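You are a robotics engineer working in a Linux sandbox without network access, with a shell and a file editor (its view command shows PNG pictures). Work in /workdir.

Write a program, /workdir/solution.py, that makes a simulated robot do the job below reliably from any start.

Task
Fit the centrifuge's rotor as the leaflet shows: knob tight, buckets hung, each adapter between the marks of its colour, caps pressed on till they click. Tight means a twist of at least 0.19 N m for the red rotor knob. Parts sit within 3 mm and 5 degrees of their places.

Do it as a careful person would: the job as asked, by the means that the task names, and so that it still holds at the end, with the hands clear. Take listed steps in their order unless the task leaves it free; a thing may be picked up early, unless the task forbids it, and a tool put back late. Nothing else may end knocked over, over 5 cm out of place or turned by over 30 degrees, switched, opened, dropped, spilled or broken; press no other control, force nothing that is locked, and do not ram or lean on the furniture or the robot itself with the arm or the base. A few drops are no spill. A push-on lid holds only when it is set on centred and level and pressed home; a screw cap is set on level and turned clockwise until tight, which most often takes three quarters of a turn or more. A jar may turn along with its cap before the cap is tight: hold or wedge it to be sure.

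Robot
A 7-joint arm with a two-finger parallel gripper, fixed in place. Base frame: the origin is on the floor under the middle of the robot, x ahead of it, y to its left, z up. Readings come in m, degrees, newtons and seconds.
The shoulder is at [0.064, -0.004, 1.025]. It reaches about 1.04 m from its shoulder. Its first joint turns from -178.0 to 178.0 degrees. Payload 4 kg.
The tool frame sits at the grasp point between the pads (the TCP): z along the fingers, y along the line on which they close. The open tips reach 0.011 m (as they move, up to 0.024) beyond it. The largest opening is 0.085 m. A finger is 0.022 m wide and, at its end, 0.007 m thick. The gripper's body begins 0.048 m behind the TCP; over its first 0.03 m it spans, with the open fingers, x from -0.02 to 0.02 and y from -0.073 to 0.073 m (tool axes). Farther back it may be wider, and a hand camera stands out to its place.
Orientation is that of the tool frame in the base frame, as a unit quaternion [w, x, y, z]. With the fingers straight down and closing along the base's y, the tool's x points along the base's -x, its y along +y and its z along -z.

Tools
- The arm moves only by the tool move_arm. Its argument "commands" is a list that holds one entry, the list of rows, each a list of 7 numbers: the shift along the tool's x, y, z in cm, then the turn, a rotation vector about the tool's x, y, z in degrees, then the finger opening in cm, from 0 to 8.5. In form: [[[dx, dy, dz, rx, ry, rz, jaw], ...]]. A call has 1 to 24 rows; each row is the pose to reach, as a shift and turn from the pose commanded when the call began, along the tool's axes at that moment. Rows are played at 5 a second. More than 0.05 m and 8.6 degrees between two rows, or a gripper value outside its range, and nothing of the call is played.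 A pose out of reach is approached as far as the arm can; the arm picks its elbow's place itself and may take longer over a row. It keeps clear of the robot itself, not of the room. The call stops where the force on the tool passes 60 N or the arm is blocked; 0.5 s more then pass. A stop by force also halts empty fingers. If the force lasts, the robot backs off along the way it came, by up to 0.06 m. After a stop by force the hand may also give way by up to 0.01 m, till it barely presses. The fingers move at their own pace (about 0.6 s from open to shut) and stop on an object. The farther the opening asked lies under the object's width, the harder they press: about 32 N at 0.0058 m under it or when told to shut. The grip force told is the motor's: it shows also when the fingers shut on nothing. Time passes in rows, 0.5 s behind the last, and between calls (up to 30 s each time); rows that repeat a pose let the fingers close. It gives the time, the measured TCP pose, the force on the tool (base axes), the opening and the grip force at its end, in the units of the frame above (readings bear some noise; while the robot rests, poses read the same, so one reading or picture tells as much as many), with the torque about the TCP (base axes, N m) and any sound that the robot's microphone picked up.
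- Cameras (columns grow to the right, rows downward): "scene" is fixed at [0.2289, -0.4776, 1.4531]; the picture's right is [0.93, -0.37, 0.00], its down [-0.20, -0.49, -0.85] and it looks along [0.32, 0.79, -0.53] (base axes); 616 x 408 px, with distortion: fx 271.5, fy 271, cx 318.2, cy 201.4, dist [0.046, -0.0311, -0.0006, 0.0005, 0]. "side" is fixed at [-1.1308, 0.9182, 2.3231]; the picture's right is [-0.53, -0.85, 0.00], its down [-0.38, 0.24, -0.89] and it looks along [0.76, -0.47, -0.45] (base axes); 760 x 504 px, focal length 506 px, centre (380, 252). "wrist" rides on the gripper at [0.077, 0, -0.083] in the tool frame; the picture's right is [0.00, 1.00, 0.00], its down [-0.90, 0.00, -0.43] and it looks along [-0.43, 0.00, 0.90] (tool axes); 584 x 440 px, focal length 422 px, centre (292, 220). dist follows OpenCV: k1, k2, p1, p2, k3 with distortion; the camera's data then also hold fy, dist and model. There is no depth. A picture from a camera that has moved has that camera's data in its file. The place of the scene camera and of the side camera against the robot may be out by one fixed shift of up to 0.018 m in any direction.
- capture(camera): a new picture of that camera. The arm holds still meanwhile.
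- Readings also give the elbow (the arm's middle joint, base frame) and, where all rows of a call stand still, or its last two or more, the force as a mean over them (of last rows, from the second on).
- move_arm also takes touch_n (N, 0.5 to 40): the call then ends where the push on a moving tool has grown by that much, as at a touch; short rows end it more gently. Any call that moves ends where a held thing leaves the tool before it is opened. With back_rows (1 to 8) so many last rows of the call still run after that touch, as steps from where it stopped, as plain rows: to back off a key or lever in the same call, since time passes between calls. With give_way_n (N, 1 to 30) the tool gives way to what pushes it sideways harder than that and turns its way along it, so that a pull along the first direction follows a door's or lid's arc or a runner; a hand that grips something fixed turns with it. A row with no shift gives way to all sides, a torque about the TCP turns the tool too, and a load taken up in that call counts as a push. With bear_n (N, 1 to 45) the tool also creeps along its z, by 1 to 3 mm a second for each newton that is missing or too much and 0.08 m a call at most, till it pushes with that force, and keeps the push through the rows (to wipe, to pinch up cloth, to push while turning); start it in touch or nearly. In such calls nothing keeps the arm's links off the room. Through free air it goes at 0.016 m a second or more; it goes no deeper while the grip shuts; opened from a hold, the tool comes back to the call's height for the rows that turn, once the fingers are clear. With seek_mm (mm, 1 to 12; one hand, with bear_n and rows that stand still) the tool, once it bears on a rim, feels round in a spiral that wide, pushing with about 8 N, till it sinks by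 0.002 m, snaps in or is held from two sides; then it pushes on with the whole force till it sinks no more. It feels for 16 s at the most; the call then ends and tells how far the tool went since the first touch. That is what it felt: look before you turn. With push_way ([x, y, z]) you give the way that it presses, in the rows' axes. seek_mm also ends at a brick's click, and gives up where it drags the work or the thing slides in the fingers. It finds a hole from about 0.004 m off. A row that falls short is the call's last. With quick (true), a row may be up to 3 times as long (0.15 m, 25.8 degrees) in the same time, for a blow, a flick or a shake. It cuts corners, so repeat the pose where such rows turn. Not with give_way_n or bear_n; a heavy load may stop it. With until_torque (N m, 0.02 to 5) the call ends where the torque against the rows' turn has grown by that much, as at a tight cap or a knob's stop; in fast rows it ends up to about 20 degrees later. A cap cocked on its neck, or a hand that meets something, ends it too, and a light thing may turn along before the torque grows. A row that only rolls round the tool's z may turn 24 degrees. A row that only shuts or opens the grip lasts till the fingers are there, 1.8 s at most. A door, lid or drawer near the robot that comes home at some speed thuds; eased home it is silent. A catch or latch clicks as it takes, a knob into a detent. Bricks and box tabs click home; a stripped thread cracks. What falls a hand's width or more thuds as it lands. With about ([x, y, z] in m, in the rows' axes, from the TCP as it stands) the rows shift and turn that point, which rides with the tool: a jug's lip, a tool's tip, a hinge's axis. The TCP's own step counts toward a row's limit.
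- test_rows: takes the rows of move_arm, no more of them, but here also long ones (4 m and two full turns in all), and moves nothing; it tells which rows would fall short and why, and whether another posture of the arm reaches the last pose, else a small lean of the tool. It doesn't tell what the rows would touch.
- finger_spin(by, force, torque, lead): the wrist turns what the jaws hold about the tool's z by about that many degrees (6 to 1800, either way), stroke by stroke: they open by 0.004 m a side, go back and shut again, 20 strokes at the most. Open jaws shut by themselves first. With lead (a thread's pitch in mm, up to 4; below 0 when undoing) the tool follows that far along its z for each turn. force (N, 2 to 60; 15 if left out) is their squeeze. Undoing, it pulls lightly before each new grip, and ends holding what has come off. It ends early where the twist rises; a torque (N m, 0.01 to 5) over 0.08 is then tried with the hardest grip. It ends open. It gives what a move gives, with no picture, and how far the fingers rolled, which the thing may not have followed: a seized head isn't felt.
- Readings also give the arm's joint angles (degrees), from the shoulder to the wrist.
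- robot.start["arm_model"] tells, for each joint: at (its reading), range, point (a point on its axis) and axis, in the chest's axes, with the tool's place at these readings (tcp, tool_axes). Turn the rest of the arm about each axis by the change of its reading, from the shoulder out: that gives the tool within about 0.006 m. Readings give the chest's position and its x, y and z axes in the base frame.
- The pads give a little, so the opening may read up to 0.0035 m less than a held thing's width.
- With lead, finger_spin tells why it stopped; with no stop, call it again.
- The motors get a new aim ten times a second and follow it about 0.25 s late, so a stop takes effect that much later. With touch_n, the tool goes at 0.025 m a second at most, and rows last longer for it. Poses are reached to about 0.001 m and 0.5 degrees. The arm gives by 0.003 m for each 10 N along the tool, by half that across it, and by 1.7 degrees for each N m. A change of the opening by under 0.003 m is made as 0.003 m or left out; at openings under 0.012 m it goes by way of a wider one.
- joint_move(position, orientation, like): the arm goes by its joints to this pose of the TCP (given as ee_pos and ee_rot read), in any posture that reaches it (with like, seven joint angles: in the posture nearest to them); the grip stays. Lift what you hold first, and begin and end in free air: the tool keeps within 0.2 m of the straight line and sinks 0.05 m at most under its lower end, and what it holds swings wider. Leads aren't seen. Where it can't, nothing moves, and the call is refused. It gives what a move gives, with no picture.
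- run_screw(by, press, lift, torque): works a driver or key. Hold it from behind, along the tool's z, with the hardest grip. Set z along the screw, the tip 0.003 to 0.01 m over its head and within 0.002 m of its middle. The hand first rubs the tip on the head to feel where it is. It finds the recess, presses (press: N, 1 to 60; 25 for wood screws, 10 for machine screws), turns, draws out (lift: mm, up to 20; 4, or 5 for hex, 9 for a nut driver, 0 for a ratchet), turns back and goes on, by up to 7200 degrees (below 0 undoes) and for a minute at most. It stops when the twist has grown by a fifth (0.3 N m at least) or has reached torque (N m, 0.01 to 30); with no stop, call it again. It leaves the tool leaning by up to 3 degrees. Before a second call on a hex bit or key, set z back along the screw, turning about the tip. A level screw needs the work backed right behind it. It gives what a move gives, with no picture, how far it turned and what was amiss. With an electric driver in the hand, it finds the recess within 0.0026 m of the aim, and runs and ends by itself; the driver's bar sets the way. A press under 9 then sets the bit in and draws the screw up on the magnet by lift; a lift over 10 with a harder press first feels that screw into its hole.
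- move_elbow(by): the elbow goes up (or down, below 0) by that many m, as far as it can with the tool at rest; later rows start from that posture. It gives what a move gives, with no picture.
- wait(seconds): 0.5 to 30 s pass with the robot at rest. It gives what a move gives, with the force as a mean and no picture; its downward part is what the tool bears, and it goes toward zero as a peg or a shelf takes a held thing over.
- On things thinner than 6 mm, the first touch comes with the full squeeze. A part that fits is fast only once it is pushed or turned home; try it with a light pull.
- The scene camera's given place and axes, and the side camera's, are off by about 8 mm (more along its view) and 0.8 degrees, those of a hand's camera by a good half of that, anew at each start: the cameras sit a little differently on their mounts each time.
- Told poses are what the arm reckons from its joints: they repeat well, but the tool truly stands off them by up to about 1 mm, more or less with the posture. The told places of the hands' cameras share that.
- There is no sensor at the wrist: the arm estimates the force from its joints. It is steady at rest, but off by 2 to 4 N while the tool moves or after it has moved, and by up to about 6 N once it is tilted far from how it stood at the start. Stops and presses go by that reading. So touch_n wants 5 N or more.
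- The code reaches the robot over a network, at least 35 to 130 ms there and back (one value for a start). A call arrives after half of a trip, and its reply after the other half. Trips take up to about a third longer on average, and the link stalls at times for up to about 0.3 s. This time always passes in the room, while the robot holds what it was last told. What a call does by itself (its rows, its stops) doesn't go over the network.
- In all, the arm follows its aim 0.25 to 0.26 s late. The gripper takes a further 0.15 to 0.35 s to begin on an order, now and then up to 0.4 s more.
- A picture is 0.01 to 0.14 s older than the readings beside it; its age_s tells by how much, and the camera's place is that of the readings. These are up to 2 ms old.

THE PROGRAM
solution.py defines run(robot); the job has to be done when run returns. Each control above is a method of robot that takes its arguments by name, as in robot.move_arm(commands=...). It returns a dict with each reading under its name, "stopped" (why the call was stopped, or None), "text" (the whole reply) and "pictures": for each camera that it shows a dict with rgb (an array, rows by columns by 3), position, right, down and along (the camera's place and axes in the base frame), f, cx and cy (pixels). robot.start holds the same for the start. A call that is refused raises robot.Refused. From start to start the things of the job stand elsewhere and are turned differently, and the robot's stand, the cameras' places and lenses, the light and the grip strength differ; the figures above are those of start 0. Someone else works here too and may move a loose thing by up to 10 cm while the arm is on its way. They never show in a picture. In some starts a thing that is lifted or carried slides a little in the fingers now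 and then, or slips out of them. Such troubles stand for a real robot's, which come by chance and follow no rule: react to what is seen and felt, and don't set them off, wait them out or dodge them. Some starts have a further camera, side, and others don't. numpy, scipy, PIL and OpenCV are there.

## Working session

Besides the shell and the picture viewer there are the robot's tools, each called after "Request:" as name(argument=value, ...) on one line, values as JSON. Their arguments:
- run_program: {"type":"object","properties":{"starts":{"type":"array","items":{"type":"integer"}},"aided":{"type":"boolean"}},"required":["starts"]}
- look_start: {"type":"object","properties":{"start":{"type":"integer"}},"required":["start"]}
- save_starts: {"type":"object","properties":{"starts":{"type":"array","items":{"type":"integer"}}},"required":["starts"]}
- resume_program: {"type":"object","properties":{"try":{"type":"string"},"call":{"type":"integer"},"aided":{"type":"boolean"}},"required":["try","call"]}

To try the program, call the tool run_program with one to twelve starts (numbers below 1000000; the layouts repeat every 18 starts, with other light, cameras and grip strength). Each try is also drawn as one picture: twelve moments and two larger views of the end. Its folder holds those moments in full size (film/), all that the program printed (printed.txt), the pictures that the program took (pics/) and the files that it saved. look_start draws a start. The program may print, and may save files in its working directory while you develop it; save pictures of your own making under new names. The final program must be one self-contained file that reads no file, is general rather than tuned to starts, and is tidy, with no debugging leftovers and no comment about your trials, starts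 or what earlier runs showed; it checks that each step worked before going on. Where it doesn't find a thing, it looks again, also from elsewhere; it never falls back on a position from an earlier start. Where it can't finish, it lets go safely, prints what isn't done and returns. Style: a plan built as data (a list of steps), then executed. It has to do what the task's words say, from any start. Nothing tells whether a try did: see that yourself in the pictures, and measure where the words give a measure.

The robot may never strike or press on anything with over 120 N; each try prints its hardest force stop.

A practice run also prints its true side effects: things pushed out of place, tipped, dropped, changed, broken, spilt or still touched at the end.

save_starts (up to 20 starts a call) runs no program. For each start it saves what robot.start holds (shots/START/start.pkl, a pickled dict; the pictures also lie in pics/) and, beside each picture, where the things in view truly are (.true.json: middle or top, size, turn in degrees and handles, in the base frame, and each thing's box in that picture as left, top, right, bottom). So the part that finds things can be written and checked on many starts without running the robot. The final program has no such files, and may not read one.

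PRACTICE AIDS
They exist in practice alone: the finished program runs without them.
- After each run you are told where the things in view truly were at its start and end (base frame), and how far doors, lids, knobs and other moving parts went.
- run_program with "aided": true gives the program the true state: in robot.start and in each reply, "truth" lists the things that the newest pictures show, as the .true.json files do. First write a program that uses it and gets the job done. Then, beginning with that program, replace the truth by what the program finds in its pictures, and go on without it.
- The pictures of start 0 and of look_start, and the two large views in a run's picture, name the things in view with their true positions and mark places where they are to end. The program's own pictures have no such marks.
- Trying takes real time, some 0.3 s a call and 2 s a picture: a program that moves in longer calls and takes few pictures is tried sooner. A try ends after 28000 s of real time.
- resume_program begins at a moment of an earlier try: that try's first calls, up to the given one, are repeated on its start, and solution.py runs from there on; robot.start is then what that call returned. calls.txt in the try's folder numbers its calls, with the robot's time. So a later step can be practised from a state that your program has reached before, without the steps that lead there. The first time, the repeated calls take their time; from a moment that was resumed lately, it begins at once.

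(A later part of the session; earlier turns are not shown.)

```bash
cd /workdir && cat src/30_vision.py src/40_centrifuge.py
```

```text
# ---------------------------------------------------------------- pictures and edge fitting

# colour: (weights of red, green and blue that bring it out, hue in degrees, hue tolerance, least saturation)
COLOURS = {
    "red": ((1.0, -0.7, -0.3), 352, 16, 0.45),
    "yellow": ((0.5, 0.5, -1.0), 53, 18, 0.42),
    "green": ((-0.8, 1.0, -0.2), 146, 20, 0.38),
    "blue": ((-1.0, 0.0, 1.0), 217, 16, 0.62),
}
FAINTEST_EDGE = 2.5


@dataclass
class Edge:
    """Points of an edge and its direction at each; `shade` is stronger on the left of it."""
    points: np.ndarray
    along: np.ndarray
    shade: str


class View:
    """One picture of the wrist camera, with the camera's pose corrected by `mount`."""

    def __init__(self, picture, opening, mount):
        self.rgb = cv2.GaussianBlur(np.asarray(picture["rgb"], np.float32), (0, 0), 0.7)
        axes = np.c_[picture["right"], picture["down"], picture["along"]]
        self.told = pose_of(picture["position"], Rotation.from_matrix(axes).as_matrix())
        self.camera = self.told @ mount
        self.tool = self.told @ inv(CAMERA_ON_TOOL)
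        self.focal = picture["f"]
        self.centre = np.array([picture["cx"], picture["cy"]]) - 0.5
        light = self.rgb.mean(axis=2)
        self.shades = {"light": light, "dark": -light, "either": light}
        for colour, (weights, *_) in COLOURS.items():
            self.shades[colour] = self.rgb @ np.float32(weights)
        self.free, self.gap = np.zeros(self.rgb.shape[:2], np.uint8), None
        self.free[4:-4, 4:-4] = 1
        for box in finger_boxes(opening):
            self.cover(carry(self.tool, box_corners(*box)))

    def among(self, gap):
        """A copy that knows what hides what; `gap` gives the distance of points from the things around."""
        other = copy(self)
        other.free, other.gap = self.free.copy(), gap
        return other

    @property
    def eye(self):
        return self.camera[:3, 3]

    def project(self, points):
        local = within(self.camera, points)
        return local[..., :2] / np.maximum(local[..., 2:], 0.01) * self.focal + self.centre

    def on_level(self, pixels, height):
        """Where the rays through these pixels meet a level plane."""
        flat = (np.asarray(pixels) - self.centre) / self.focal
        rays = np.concatenate([flat, np.ones_like(flat[..., :1])], axis=-1) @ self.camera[:3, :3].T
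        return self.eye + rays * (height - self.eye[2]) / np.minimum(rays[..., 2:], -0.05)

    def cover(self, points, margin=2):
        """Leave out the part of the picture that a convex body hides."""
        hull = cv2.convexHull(np.round(self.project(points)).astype(np.int32))
        cv2.fillConvexPoly(self.free, hull, 0)
        cv2.polylines(self.free, [hull], True, 0, 2 * margin)

    def shows(self, points):
        shown = sample(self.free, self.project(points), cv2.INTER_NEAREST) > 0
        if self.gap and points.ndim == 2:
            rays = (self.eye - points) / norm(self.eye - points, axis=1, keepdims=True)
            lengths = np.geomspace(0.002, norm(self.eye - points[0]), 28)
            shown &= self.gap(points + rays * lengths[:, None, None]).min(axis=0) > 0
        return shown

    def mask(self, colour):
        _, hue, tolerance, saturation = COLOURS[colour]
        h, s, v = cv2.split(cv2.cvtColor(self.rgb, cv2.COLOR_RGB2HSV))
        return ((abs(wrapped(h - hue)) < tolerance) & (s > saturation) & (s * v > 12)).astype(np.uint8)


def sample(image, pixels, method=cv2.INTER_LINEAR):
    grid = np.float32(pixels).reshape(-1, pixels.shape[-2], 2)
    return cv2.remap(image, grid, None, method).reshape(pixels.shape[:-1])


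def match_edges(view, pose, edges, reach):
    """Seek the edges of a body at `pose` within `reach` pixels.

    For each edge point in view this gives the point, the pixels that it moves across its edge
    per metre along the base axes, and how far off the edge was seen (NaN if it was not).
    """
    steps = np.arange(-reach - 0.75, reach + 0.8, 0.25)
    rows = [np.zeros((0, 7))]
    for edge in edges:
        points = carry(pose, edge.points)
        shown = view.shows(points) if len(points) else []
        if not np.any(shown):
            continue
        points, along = points[shown], edge.along[shown] @ pose[:3, :3].T
        pixels = view.project(points)
        motion = (view.project(points[:, None] + 1e-5 * np.eye(3)) - pixels[:, None]) / 1e-5
        across = np.einsum("ni,nij->nj", along, motion)[:, ::-1] * [-1, 1]
        across /= norm(across, axis=1, keepdims=True) + 1e-12
        profile = sample(view.shades[edge.shade], pixels[:, None] + across[:, None] * steps[:, None])
        drop = profile[:, :-4] - profile[:, 4:]
        if edge.shade == "either":
            drop = abs(drop)
        each, best = np.arange(len(points)), drop[:, 1:-1].argmax(axis=1) + 1
        before, peak, after = (drop[each, best + k] for k in (-1, 0, 1))
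        offset = steps[best + 2] + 0.125 * (before - after) / np.minimum(before - 2 * peak + after, -1e-6)
        offset[(peak < FAINTEST_EDGE) | (peak < before) | (peak < after)] = np.nan
        rows.append(np.c_[points, np.einsum("nij,nj->ni", motion, across), offset])
    rows = np.vstack(rows)
    return rows[:, :3], rows[:, 3:6], rows[:, 6]


def sensitivity(pose, points, gain):
    """Pixels of edge motion for each of the six ways of nudging `pose`."""
    return np.c_[gain @ pose[:3, :3], np.cross(points - pose[:3, 3], gain) @ pose[:3, :3]]


def robust_step(jacobian, offsets, so_far, spread, scale):
    """Least squares step that ignores stray edges and keeps the unknowns within about `spread`."""
    seen = np.isfinite(offsets)
    jacobian, offsets = jacobian[seen] * spread, offsets[seen]
    step, weights = np.zeros(len(spread)), np.ones(len(offsets))
    for _ in range(6):
        weighted = jacobian.T * weights
        step = np.linalg.solve(weighted @ jacobian + np.eye(len(spread)), weighted @ offsets - so_far / spread)
        weights = 1 / (1 + ((offsets - jacobian @ step) / scale) ** 2)
    return step * spread


def leeway(millimetres, degrees):
    """How far a pose may be off, along and about its own three axes."""
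    return np.r_[np.broadcast_to(millimetres, 3) / 1000, np.radians(np.broadcast_to(degrees, 3))] + 1e-7


def agreement(views, outline, pose):
    """The share of a body's edges that the views show where `pose` puts them."""
    shares = []
    for view in views:
        edges = outline(view, pose)
        offsets = match_edges(view, pose, edges, 2)[2]
        shares.append((np.sum(abs(offsets) < 1), max(len(offsets), 0.45 * sum(len(e.points) for e in edges))))
    return np.divide(*np.sum(shares, axis=0))


def evidence(views, outline, pose):
    """By how many the edge points that speak for a pose outnumber those that speak against it."""
    offsets = np.concatenate([match_edges(view, pose, outline(view, pose), 2)[2] for view in views])
    return np.sum(2 / (1 + np.nan_to_num(offsets, nan=3) ** 2) - 1)


def fit_pose(views, outline, guess, spread, pivot=None, reaches=(6, 4, 2, 1.5)):
    """Fit the edges given by `outline(view, pose)` to the views; gives the pose and its agreement.

    `spread` is the leeway along and about the axes of `pivot`, by default the body's own frame.
    """
    pivot = guess if pivot is None else pivot
    total, pose = np.zeros(6), guess
    for reach in reaches:
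        matches = [match_edges(view, pose, outline(view, pose), reach) for view in views]
        points, gain, offsets = (np.concatenate(column) for column in zip(*matches))
        total += robust_step(sensitivity(nudged(pivot, total), points, gain), offsets, total, spread, reach / 4)
        pose = nudged(pivot, total) @ inv(pivot) @ guess
    return pose, agreement(views, outline, pose)


def fit_mount(views, outline, guess):
    """From views of one fixed body, find how the camera truly sits on the hand, and the body's pose."""
    spread = np.concatenate([leeway(5, 0.6), leeway(20, (0, 0, 5))] + [leeway(0.3, 0.04)] * len(views))
    total = np.zeros(len(spread))
    for reach in (14, 10, 7, 4, 2.5, 1.5, 1.5):
        pose, blocks, offsets = nudged(guess, total[6:12]), [], []
        for index, view in enumerate(views):
            own = slice(12 + 6 * index, 18 + 6 * index)
            view.camera = nudged(view.told, total[:6] + total[own])
            points, gain, offset = match_edges(view, pose, outline(view, pose), reach)
            block = np.zeros((len(points), len(spread)))
            block[:, :6] = block[:, own] = -sensitivity(view.camera, points, gain)
            block[:, 6:12] = sensitivity(pose, points, gain)
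            blocks.append(block)
            offsets.append(offset)
        total += robust_step(np.vstack(blocks), np.concatenate(offsets), total, spread, reach / 4)
    return nudged(np.eye(4), total[:6]), nudged(guess, total[6:12])


def plan_view(view, image, middle, half, cell):
    """The image redrawn from above on the level of `middle`; also where it is valid, and each cell's place."""
    ticks = np.arange(-half, half + cell / 2, cell)
    places = middle + np.stack([*np.meshgrid(ticks, ticks), np.zeros((len(ticks),) * 2)], axis=-1)
    pixels = view.project(places)
    return sample(image, pixels), np.float32(sample(view.free, pixels, cv2.INTER_NEAREST)), places


def ring_mean(image, valid, inner, outer):
    """Mean of the image over a ring around each cell; NaN where most of the ring is out of view."""
    ticks = np.arange(-int(outer), int(outer) + 1)
    radius = np.hypot(*np.meshgrid(ticks, ticks))
    ring = np.float32((radius >= inner) & (radius <= outer))
    total, count = (cv2.filter2D(layer, -1, ring / ring.sum(), borderType=cv2.BORDER_CONSTANT)
                    for layer in (image * valid, valid))
    return np.where(count > 0.5, total / np.maximum(count, 0.5), np.nan)


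def peaks(score, places, least, apart, most):
    """The places of the highest scores, no two of them nearer than `apart`."""
    score = np.nan_to_num(score, nan=-np.inf)
    for _ in range(most):
        best = np.unravel_index(score.argmax(), score.shape)
        if score[best] < least:
            return
        yield places[best]
        score[norm(places - places[best], axis=-1) < apart] = -np.inf


# ---------------------------------------------------------------- the centrifuge
# Its frame lies on the bench under the spindle, with x towards the lid's hinge.

HOUSING_HALF, HOUSING_TOP = 0.135, 0.150
BOWL_RADIUS, BOWL_FLOOR = 0.120, 0.035
CONE_RADIUS, SHOULDER, KEY_TOP, STUD_TOP = 0.032, 0.092, 0.1045, 0.134
LID = shift(0.137, 0, 0.169) @ turn("y", 25)
LID_BOX = ((-0.020, -0.137, 0.0), (0.005, 0.137, 0.275))
HANDLE_BOX = ((-0.020, -0.06, 0.27), (0.015, 0.06, 0.32))
BENCH_HEIGHTS = np.arange(0.62, 0.87, 0.02)


def centrifuge_gap(points):
    """Distance of points, given in its frame, from the centrifuge."""
    mirrored = np.stack([points[..., 0], abs(points[..., 1]), points[..., 2]], axis=-1)
    block = box_gap(points, (-HOUSING_HALF, -HOUSING_HALF, -1), (HOUSING_HALF, HOUSING_HALF, HOUSING_TOP))
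    on_lid = within(LID, points)
    return np.min([np.maximum(block, -cylinder_gap(points, BOWL_RADIUS, BOWL_FLOOR, 1)),
                   cylinder_gap(points, CONE_RADIUS, 0, 0.05), cylinder_gap(points, 0.02, 0, SHOULDER),
                   box_gap(mirrored, (0.075, 0, -1), (0.125, 0.167, 0.03)),
                   box_gap(on_lid, *LID_BOX), box_gap(on_lid, *HANDLE_BOX)], axis=0)


def housing_outline(view, pose):
    """The foot of the cone and those top edges of the housing that stand against the bench."""
    points, along = rectangle(UP * (HOUSING_TOP - 0.0022), HOUSING_HALF, HOUSING_HALF, 16)
    outward = np.cross(along, UP)
    keep = (outward @ within(pose, view.eye) < HOUSING_HALF - 0.01) & (outward[:, 0] < 0.5)
    return [Edge(*circle(CONE_RADIUS, BOWL_FLOOR), "dark"), Edge(points[keep], along[keep], "light")]


def spindle_outline(view, pose):
    """The housing together with the spindle's key and the tip of its stud."""
    return housing_outline(view, pose) + [Edge(*rectangle(UP * KEY_TOP, 0.006, 0.009), "light"),
                                       Edge(*circle(0.003, STUD_TOP, 16), "light")]


def find_centrifuge(views):
    """Find the black cone in its bowl, the white square around it and the side with the blue lid."""
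    rim = rectangle(UP * HOUSING_TOP, HOUSING_HALF - 0.008, HOUSING_HALF - 0.008, 12)[0]
    around = rectangle(UP * HOUSING_TOP, HOUSING_HALF + 0.008, HOUSING_HALF + 0.008, 12)[0]
    best, best_share = None, 0.55
    for view in views:
        light, level = view.shades["light"], BENCH_HEIGHTS.mean() + BOWL_FLOOR
        flat, valid, places = plan_view(view, light, view.on_level(view.centre, level), 0.2, 0.004)
        darkness = 1 - ring_mean(flat, valid, 0, 8) / (ring_mean(flat, valid, 10, 16) + 1)

        def contrast(pose):
            inside, outside = (sample(light, view.project(carry(pose, ring))) for ring in (rim, around))
            return np.sum(np.minimum(inside - outside, 60) * view.shows(carry(pose, around)))

        for place in peaks(darkness, places, 0.35, 0.06, 3):
            guesses = [pose_of(view.on_level(view.project(place), bench + BOWL_FLOOR) - UP * BOWL_FLOOR)
                       @ turn("z", yaw) for bench in BENCH_HEIGHTS for yaw in range(0, 90, 3)]
            guess = max(guesses, key=contrast)
            guess = max((guess @ turn("z", yaw) for yaw in (0, 90, 180, 270)), key=lambda g: lid_blue(views, g))
            pose, share = fit_pose([view], housing_outline, guess, leeway(20, (0, 0, 5)), reaches=(10, 7, 4, 2))
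            pose, share = fit_pose([view], housing_outline, pose, leeway(5, 1))
            if share > best_share:
                best, best_share = pose_of(pose[:3, 3]) @ turn("z", heading(pose[:3, 0])), share
    return best


def lid_blue(views, pose):
    """How much of the place where the lid would stand looks blue."""
    points = carry(pose @ LID, [(-0.02, y, z) for y in np.linspace(-0.1, 0.1, 9) for z in (0.02, 0.04, 0.06)])
    count = 0
    for view in views:
        blue, light = (sample(view.shades[shade], view.project(points)) for shade in ("blue", "light"))
        count += np.sum((blue > 0.4 * light) & view.shows(points))
    return count
```

```bash
cd /workdir && cat src/50_parts.py src/60_scene.py src/70_planner.py
```

```text
# ---------------------------------------------------------------- the parts
# A part's frame lies in the middle of its foot, with z along its axis.

@dataclass(frozen=True)
class Shape:
    colour: str
    profile: tuple      # (radius, height) of the circles that bound it
    mouth: tuple        # (radius, height) of its opening
    tips_at: float      # the height down to which the finger tips take it

    @property
    def radius(self):
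        return max(radius for radius, _ in self.profile)

    @property
    def height(self):
        return self.profile[-1][1]


ADAPTER_PROFILE = ((0.0169, 0.0), (0.0184, 0.0015), (0.0184, 0.086))
SHAPES = {
    "rotor": Shape(None, ((0.018, 0.0), (0.018, 0.030)), (0.0046, 0.030), 0.018),
    "knob": Shape("red", ((0.008, 0.0), (0.0159, 0.007), (0.0159, 0.020)), (0.00415, 0.020), 0.004),
    "bucket": Shape(None, ((0.020, 0.0), (0.022, 0.002), (0.022, 0.076)), (0.0192, 0.0742), 0.061),
    "blue adapter": Shape("blue", ADAPTER_PROFILE, (0.0145, 0.0855), 0.074),
    "yellow adapter": Shape("yellow", ADAPTER_PROFILE, (0.0085, 0.0855), 0.074),
    "cap": Shape("green", ((0.0254, 0.0), (0.0255, 0.024), (0.0235, 0.026)), (0.0225, 0.0), 0.004),
}
FLANGE_RADIUS, FLANGE_TOP = 0.025, 0.069
PIN_RADIUS, PIN_HEIGHT, PIN_END = 0.003, 0.052, 0.031
ARM_INNER, ARM_OUTER, ARM_END, ARM_TOP = 0.0235, 0.0315, 0.075, 0.016
NOTCH_RADIUS, NOTCH_FLOOR = 0.062, 0.007
MARK_MIDDLE, MARK_HALVES = (0.0435, 0.0275), (0.00955, 0.00355)
LEAST_AGREEMENT = {"rotor": 0.7, "knob": 0.72, "bucket": 0.5, "blue adapter": 0.7, "yellow adapter": 0.7, "cap": 0.6}
SEAT_COLOURS = ("yellow", "blue", "yellow", "blue")


def silhouette(view, pose, profile, shade, count=64):
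    """The outer contour of a convex round body as this view shows it."""
    points = np.vstack([circle(radius, height, 60)[0] for radius, height in profile])
    pixels = view.project(carry(pose, points))
    hull = cv2.convexHull(np.float32(pixels), clockwise=True, returnPoints=False).ravel()
    hull = np.r_[hull, hull[0]]
    length = np.r_[0, np.cumsum(norm(np.diff(pixels[hull], axis=0), axis=1))]
    here, ahead = (np.stack([np.interp((np.arange(count) + lead) / count * length[-1], length, column)
                             for column in points[hull].T], axis=1) for lead in (0, 0.1))
    return Edge(here, (ahead - here) / (norm(ahead - here, axis=1, keepdims=True) + 1e-12), shade)


def mark_poses():
    """Colour and pose, in the rotor's frame, of the eight marks."""
    return [(colour, turn("z", 90 * seat) @ shift(MARK_MIDDLE[0], side * MARK_MIDDLE[1], ARM_TOP))
            for seat, colour in enumerate(SEAT_COLOURS) for side in (1, -1)]


@lru_cache
def rotor_edges():
    points, along = rectangle(np.zeros(3), *MARK_HALVES, 4)
    edges = [Edge(*circle(*SHAPES["rotor"].mouth, 24), "dark")]
    for shade in ("yellow", "blue"):
        marks = [mark for colour, mark in mark_poses() if colour == shade]
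        edges.append(Edge(np.vstack([carry(mark, points) for mark in marks]),
                          np.vstack([along @ mark[:3, :3].T for mark in marks]), shade))
    return edges


def outline_of(kind):
    """The function that lists the edges which a part of this kind shows."""
    shape = SHAPES[kind]

    def outline(view, pose):
        if kind == "rotor":
            return rotor_edges()
        radius, height = shape.mouth
        side = 1 if height > 0 else -1
        eye = within(pose, view.eye) - UP * height
        edges = [silhouette(view, pose, shape.profile, shape.colour or "either", 64 if shape.colour else 40)]
        if kind == "bucket" and eye[2] > 0.88 * norm(eye):
            edges = [Edge(*circle(FLANGE_RADIUS, FLANGE_TOP - 0.001), "light")]
        if side * eye[2] > 0.4 * norm(eye):
            points, along = circle(radius, height, 24 if shape.colour else 64)
            edges.append(Edge(points, -side * along, shape.colour or "light"))
        return edges

    return outline


@dataclass(eq=False)
class Part:
    kind: str
    pose: np.ndarray

    @property
    def middle(self):
        return carry(self.pose, UP * SHAPES[self.kind].height / 2)

    @property
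    def skin(self):
        return carry(self.pose, skin_of(self.kind))

    def gap(self, points):
        """Distance of points from this part."""
        shape, local = SHAPES[self.kind], within(self.pose, points)
        gaps = [cylinder_gap(local, shape.radius, 0, shape.height)]
        if self.kind == "rotor":
            folded = np.concatenate([np.sort(abs(local[..., :2])), local[..., 2:]], axis=-1)
            gaps += [box_gap(folded, (ARM_INNER, -1, 0), (ARM_OUTER, ARM_END, ARM_TOP)),
                     box_gap(folded, (-1, -1, 0), (ARM_OUTER, ARM_OUTER, ARM_TOP))]
        elif self.kind == "bucket":
            gaps += [cylinder_gap(local, FLANGE_RADIUS, FLANGE_TOP - 0.0025, FLANGE_TOP),
                     cylinder_gap((local - UP * PIN_HEIGHT)[..., [0, 2, 1]], PIN_RADIUS, -PIN_END, PIN_END)]
        return np.min(gaps, axis=0)


@lru_cache
def skin_of(kind):
    """Points spread over a part's surface."""
    shape = SHAPES[kind]
    points = [circle(shape.radius, height, 20)[0] for height in np.linspace(0, shape.height, 6)]
    if kind == "rotor":
        arm = box_skin((-ARM_END, ARM_INNER, 0), (ARM_END, ARM_OUTER, ARM_TOP), 0.016)
        points += [carry(turn("z", 90 * seat), arm) for seat in range(4)]
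    elif kind == "bucket":
        points += [circle(FLANGE_RADIUS, FLANGE_TOP, 20)[0], [(0, y, PIN_HEIGHT) for y in (PIN_END, -PIN_END)]]
    return np.vstack(points)


def resting(kind, stance):
    """The part's pose over the point of a level surface that lies under its middle."""
    shape = SHAPES[kind]
    lean, height = {"upright": (0, shape.height / 2), "lying": (90, shape.radius),
                    "inverted": (180, shape.height / 2)}[stance]
    return shift(z=height) @ turn("y", lean) @ shift(z=-shape.height / 2)


def settle(views, kind, guess):
    """Fit a part that rests on a level surface; gives its pose and the agreement."""
    middle = Part(kind, guess).middle
    can_turn = kind == "rotor" or abs(guess[2, 2]) < 0.9
    pose, share = fit_pose(views, outline_of(kind), guess, leeway((4, 4, 0.2), (0, 0, 6 * can_turn)), pose_of(middle))
    if kind == "bucket" and not can_turn:
        turned, contrast = pin_direction(views, pose)
        return (turned, share) if contrast > 0.33 else (pose, share - 0.15)
    return pose, share


def pin_direction(views, pose):
    """Turn a bucket's pose about its axis onto its bright pins; also gives how clearly they show."""
    yaws = np.arange(0.0, 360.0, 1.0)
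    strips = [[(x, y, PIN_HEIGHT) for x in xs for y in (0.024, 0.026, 0.028, 0.030)]
              for xs in ((-0.002, 0, 0.002), (-0.006, -0.005, -0.004), (0.004, 0.005, 0.006))]
    local = np.einsum("aij,snj->sani", Rotation.from_euler("z", yaws[:, None], degrees=True).as_matrix(), strips)
    total, count = np.zeros(len(yaws)), np.zeros(len(yaws))
    for view in views:
        eye, points = within(pose, view.eye), carry(pose, local)
        shown = view.shows(points)
        for radius, height in ((FLANGE_RADIUS, FLANGE_TOP - 0.002), SHAPES["bucket"].profile[-1]):
            crossing = local + (eye - local) * (height - PIN_HEIGHT) / (eye[2] - PIN_HEIGHT)
            shown &= norm(crossing[..., :2], axis=-1) > radius + 0.001
        pin, left, right = sample(view.shades["light"], view.project(points))
        total += np.sum((np.tanh((pin - left) / 25) + np.tanh((pin - right) / 25)) / 2 * shown.all(axis=0), axis=1)
        count += np.sum(shown.all(axis=0), axis=1)
    score = total.reshape(2, -1).sum(axis=0) / (count.reshape(2, -1).sum(axis=0) + 3)
    near = score.argmax() + np.arange(-10, 11)
    weights = np.maximum(score[near % 180] - 0.6 * score.max(), 1e-9)
    return pose @ turn("z", wrapped(np.average(near, weights=weights), 180)), score.max()


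def colour_guesses(view, kind, level):
    """Poses in which a coloured part on this level would best fill the largest patch of its colour."""
    shape = SHAPES[kind]
    mask = view.mask(shape.colour) & view.free
    scale = view.focal / (view.eye[2] - level)
    stances = [resting(kind, "upright"), resting(kind, "inverted")]
    stances += [turn("z", yaw) @ resting(kind, "lying") for yaw in range(0, 360, 10)]
    _, labels, stats, _ = cv2.connectedComponentsWithStats(mask)
    area = stats[labels, cv2.CC_STAT_AREA] / (scale ** 2 * 2 * shape.radius * shape.height)
    mask[(area < 0.2) | (area > 12)] = 0
    signed = np.float32(view.free) * (2.0 * np.float32(mask) - 1)
    thickness = cv2.distanceTransform(cv2.morphologyEx(mask, cv2.MORPH_CLOSE, np.ones((9, 9))), cv2.DIST_L2, 5)
    half = int(scale * (shape.height + 2 * shape.radius))
    for _ in range(6):
        _, thickest, _, seed = cv2.minMaxLoc(thickness)
        if thickest < 0.005 * scale:
            return
        around = cv2.getRectSubPix(signed, (2 * half + 1,) * 2, seed)
        guesses = []
        for stance in stances:
            middle = Part(kind, stance).middle
            pose = pose_of(view.on_level(seed, level + middle[2]) - middle) @ stance
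            hull = cv2.convexHull(np.int32(np.round(view.project(Part(kind, pose).skin) - seed + half)))
            stencil = cv2.fillConvexPoly(np.zeros_like(around), hull, 1.0)
            _, overlap, _, best = cv2.minMaxLoc(cv2.filter2D(around, -1, stencil, borderType=cv2.BORDER_CONSTANT))
            place = view.on_level(np.add(seed, best) - half, level + middle[2]) - middle
            guesses.append((overlap, pose_of(place) @ stance))
        guesses = guesses[:2] + sorted(guesses[2:], key=lambda guess: -guess[0])[:3]
        yield [pose for _, pose in guesses]
        filled = view.project(Part(kind, max(guesses, key=lambda guess: guess[0])[1]).skin)
        cv2.fillConvexPoly(thickness, cv2.convexHull(np.int32(filled)), 0)
        cv2.circle(thickness, seed, int(thickest) + 2, 0, -1)


def rotor_guesses(view, level):
    """Poses in which the rotor's marks would fall on patches of their colours."""
    masks = {colour: view.mask(colour) & view.free for colour in ("yellow", "blue")}
    scale = view.focal / (view.eye[2] - level)
    guesses = []
    for colour, mask in masks.items():
        for contour in cv2.findContours(mask, cv2.RETR_EXTERNAL, cv2.CHAIN_APPROX_NONE)[0]:
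            if not 30e-6 < cv2.contourArea(contour) / scale ** 2 < 250e-6:
                continue
            patch = view.on_level(contour[:, 0], level + ARM_TOP)
            yaw = heading(np.linalg.svd(patch - patch.mean(axis=0))[2][0])
            guesses += [pose_of(patch.mean(axis=0)) @ turn("z", yaw + off) @ inv(mark)
                        for own, mark in mark_poses()[:4] if own == colour for off in (0, 180, -5, 5, 175, 185)]

    def hits(pose):
        return sum(sample(masks[colour], view.project((pose @ mark)[None, :3, 3]))[0] for colour, mark in mark_poses())

    yield [pose for pose in sorted(guesses, key=hits)[-3:] if hits(pose) >= 4]


def bucket_guesses(view, level):
    """Places where a bright ring of a standing bucket's size shows."""
    top = SHAPES["bucket"].mouth[1]
    reach = min(0.3, view.eye[2] - level - top)
    light, valid, places = plan_view(view, view.rgb.min(axis=2), view.on_level(view.centre, level + top), reach, 0.001)
    ring, inside, outside = (ring_mean(light, valid, *radii) for radii in ((19.5, 22), (15, 18), (28, 32)))
    for place in peaks(1 - np.maximum(inside, outside) / (ring + 10), places, 0.25, 0.04, 6):
        yield [pose_of(place - UP * top)]


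def find_parts(view, kind, level):
    """Parts of one kind that rest on this level, in plain view."""
    if SHAPES[kind].colour:
        groups = colour_guesses(view, kind, level)
    else:
        groups = (rotor_guesses if kind == "rotor" else bucket_guesses)(view, level)
    for guesses in groups:
        fits = [settle([view], kind, guess) for guess in guesses]
        if fits:
            pose, share = max(fits, key=lambda fit: evidence([view], outline_of(kind), fit[0]) + 3 * fit[0][2, 2])
            yield Part(kind, pose), share


# ---------------------------------------------------------------- what stands where

ROOMY, TIGHT = 0.012, 0.002


class Scene:
    """The centrifuge, the parts fitted so far and the loose parts."""

    def __init__(self, centrifuge, kinds):
        self.centrifuge, self.bench = centrifuge, centrifuge[2, 3]
        self.wanted = Counter(kinds)
        self.loose, self.fitted = [], {}
        self.clear_spots = []

    def missing(self):
        return self.wanted - Counter(part.kind for part in self.loose)

    def gap(self, points, ignore=None):
        """Room around points. Room towards the bench and the fitted parts, which are well known, counts more."""
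        gaps = [centrifuge_gap(within(self.centrifuge, points)), 5 * (points[..., 2] - self.bench - 0.001)]
        low, high = points.reshape(-1, 3).min(axis=0), points.reshape(-1, 3).max(axis=0)
        for parts, worth in ((self.loose, 1), (self.fitted.values(), 4)):
            gaps += [worth * part.gap(points) for part in parts
                     if part is not ignore and box_gap(part.middle, low, high) < 0.1]
        return np.min(gaps, axis=0)

    def sight(self, view, part=None):
        """The view, knowing what may hide this part."""
        return view.among(lambda points: self.gap(points, part))

    def notice(self, view):
        """Bring the loose parts up to date with a picture: confirm, strike off, then search for the rest."""
        seen, hidden = [], []
        for part in self.loose:
            sight = self.sight(view, part)
            shown = sight.shows(part.skin).mean()
            pose, share = settle([sight], part.kind, part.pose) if shown > 0.5 else (None, 0)
            if share > LEAST_AGREEMENT[part.kind] - 0.1:
                part.pose = pose if shown > 0.7 else part.pose
                seen.append(part)
            elif shown < 0.7:
                hidden.append(part)
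        self.loose = seen
        for kind in self.missing():
            sight = self.sight(view)
            for part in seen:
                if part.kind == kind:
                    sight.cover(part.skin)
            for part, share in sorted(find_parts(sight, kind, self.bench), key=lambda find: -find[1]):
                if share > LEAST_AGREEMENT[kind] and sight.shows(part.skin).mean() > 0.7:
                    self.loose.append(part)
        self.loose += [part for part in hidden if self.missing()[part.kind]
                       and all(norm(part.middle - other.middle) > 0.03 for other in self.loose)]


# ---------------------------------------------------------------- choosing grasps and routes

LINK_RADIUS = 0.048
PAD_DEPTH = 0.008           # from the finger tips back to where the pads meet a part's axis
RELEASE = 0.008             # how much the fingers open to let go
CARRY_HEIGHT = HOUSING_TOP + 0.022
LEANS = (0, 10, -10, 20, -20, 30, -30, 40, -40)


@dataclass
class Grasp:
    part: Part
    tool: np.ndarray        # the tool's pose as it grips
    opening: float          # the opening on the way there
    away: np.ndarray        # the direction from which it comes, and in which it lifts
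    merit: float

    def backed(self, length):
        return shift(*self.away * length) @ self.tool


@dataclass
class Goal:
    pose: np.ndarray        # where the part is to end
    way_in: float           # how far above that it starts to engage
    slack: float = 0.0      # how far above that it may be let go
    merit: float = 0.0
    seat: int = None


def can_grip(tool):
    """The fingers point downwards and close along a level line."""
    return tilt(tool) > 115 and abs(tool[2, 1]) < 0.15


def grip_width(kind):
    return 2 * (FLANGE_RADIUS if kind == "bucket" else SHAPES[kind].radius)


def grip_on(kind, yaw, lean):
    """The tool's pose in a part's frame when it grips across the part, leaning about the closing line."""
    shape, slant = SHAPES[kind], np.radians(lean)
    height = shape.tips_at + 0.011 * abs(np.sin(slant)) + PAD_DEPTH * abs(np.cos(slant))
    if abs(lean) > 90 and kind != "bucket":
        height = shape.height - height
    return (turn("z", yaw) @ shift(z=height) @ turn("y", lean + 180)
            @ shift(z=PAD_DEPTH - tip_reach(grip_width(kind))))


class Planner:
    def __init__(self, kinematics, scene):
        self.kinematics, self.scene = kinematics, scene
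        self.refused = []

    def room(self, tools, points, ignore=None):
        """For each tool pose, the least room around points that ride with the tool."""
        tools = np.asarray(tools)
        return self.scene.gap(points @ tools[:, :3, :3].transpose(0, 2, 1) + tools[:, None, :3, 3], ignore).min(axis=1)

    def reaches(self, tool):
        if any(distance(tool, other) < 0.03 and angle(tool, other) < 15 for other in self.refused):
            return False
        joints = self.kinematics.posture(tool)
        return joints is not None and self.scene.gap(self.kinematics.links(joints)).min() > LINK_RADIUS + ROOMY

    def twist(self, tool):
        """How far the hand is rolled from having its camera on the side away from the robot."""
        return abs(wrapped(heading(tool[:3, 1]) + 90 - heading(tool[:3, 3] - self.kinematics.shoulder)))

    def lift_length(self, grasp):
        """How far to draw a part away until it hangs above the housing."""
        return max(0.04, (self.scene.bench + CARRY_HEIGHT - grasp.part.skin[:, 2].min()) / grasp.away[2])

    def hover(self, pose):
        """How far above this pose a part is carried."""
        return self.scene.bench + CARRY_HEIGHT - pose[2, 3]

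    def grasps(self, part, leans):
        """The grasps that can reach a part and lift it freely, best first."""
        width = grip_width(part.kind)
        choices = [(part.pose @ grip_on(part.kind, yaw, lean), yaw) for yaw in range(0, 360, 10) for lean in leans]
        choices = [(tool, yaw) for tool, yaw in choices if can_grip(tool)]
        if not choices:
            return
        found = []
        for spare, cost in ((0.016, 0), (0.008, 4)):
            rooms = self.room([tool for tool, _ in choices], hand_skin(width + spare), part)
            for (tool, yaw), room in zip(choices, rooms):
                pins_hidden = part.kind == "bucket" and abs(wrapped(yaw, 180)) < 35
                merit = (1000 * min(room, ROOMY) - cost - 0.12 * (180 - tilt(tool)) - 4 * pins_hidden
                         - (self.twist(tool) / 70) ** 2)
                if room > TIGHT:
                    found.append(Grasp(part, tool, width + spare, UP, merit))
                    if tilt(tool) < 175:
                        found.append(Grasp(part, tool, width + spare, -tool[:3, 2], merit - 0.1))
        for grasp in sorted(found, key=lambda grasp: -grasp.merit):
            if not self.reaches(grasp.tool):
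                continue
            hand = hand_skin(grasp.opening)
            way = [grasp.backed(length) for length in np.linspace(0, self.lift_length(grasp), 13)]
            rooms = self.room(way, hand, part)
            if (rooms.min() > min(rooms[0], ROOMY) - 0.001 and part.gap(carry(grasp.tool, hand)).min() > 0.001
                    and self.room(way[2:], within(grasp.tool, part.skin), part).min() > -0.001
                    and self.reaches(way[6]) and self.reaches(way[-1])):
                yield grasp

    def best_goal(self, kind, in_hand, goals, ignore=None):
        """Of the places that would do for a held part, the handiest one that has room, or None."""
        to_tool, hand = inv(in_hand), hand_skin(grip_width(kind) + RELEASE)
        choices = [(goal, raised(goal.pose, goal.slack) @ to_tool) for goal in goals]
        choices = [(goal, tool) for goal, tool in choices if can_grip(tool)]
        if not choices:
            return None
        rooms = self.room([tool for _, tool in choices], hand, ignore)
        merits = [1000 * min(room, ROOMY) - (self.twist(tool) / 70) ** 2 + goal.merit
                  for (goal, tool), room in zip(choices, rooms)]
        for index in np.argsort(merits)[::-1]:
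            goal, tool = choices[index]
            way = [raised(tool, height) for height in np.linspace(0, self.hover(goal.pose), 5)]
            if (rooms[index] > TIGHT and self.reaches(way[0]) and self.reaches(way[-1])
                    and self.room(way, hand, ignore).min() > TIGHT):
                return goal
        return None

    def transfer(self, part, goals, leans=LEANS):
        """The best grasp that can take a part to one of the goals, or None."""
        tried = []
        for grasp in self.grasps(part, leans):
            if any(grasp.tool is tool for tool in tried):
                continue
            if self.best_goal(part.kind, inv(grasp.tool) @ part.pose, goals, part):
                return grasp
            tried.append(grasp.tool)
            if len(tried) > 30:
                break
        return None

    def route(self, start, end, points):
        """Postures by which the arm gets from one posture to another with room for the points, or None."""
        def room(joints):
            tool = self.kinematics.forward(joints)[0]
            return min(self.room([tool], points)[0], self.scene.gap(self.kinematics.links(joints)).min() - LINK_RADIUS)

        def drawn_in(joints, share):
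            return joints + share * (np.r_[joints[0], 5, 0, 85, 0, 90, joints[6]] - joints)

        needed = min(ROOMY, room(start), room(end)) - 0.002
        for first, second in sorted(product((0, 0.15, 0.3, 0.6, 1), repeat=2), key=sum):
            stops = [start] + [drawn_in(*stop) for stop in ((start, first), (end, second)) if stop[1]] + [end]
            if all(room(joints) > needed for a, b in zip(stops, stops[1:])
                   for joints in np.linspace(a, b, int(abs((b - a) * [3, 3, 3, 3, 2, 2, 1]).max() / 4) + 3)):
                return stops[1:]
        return None
```

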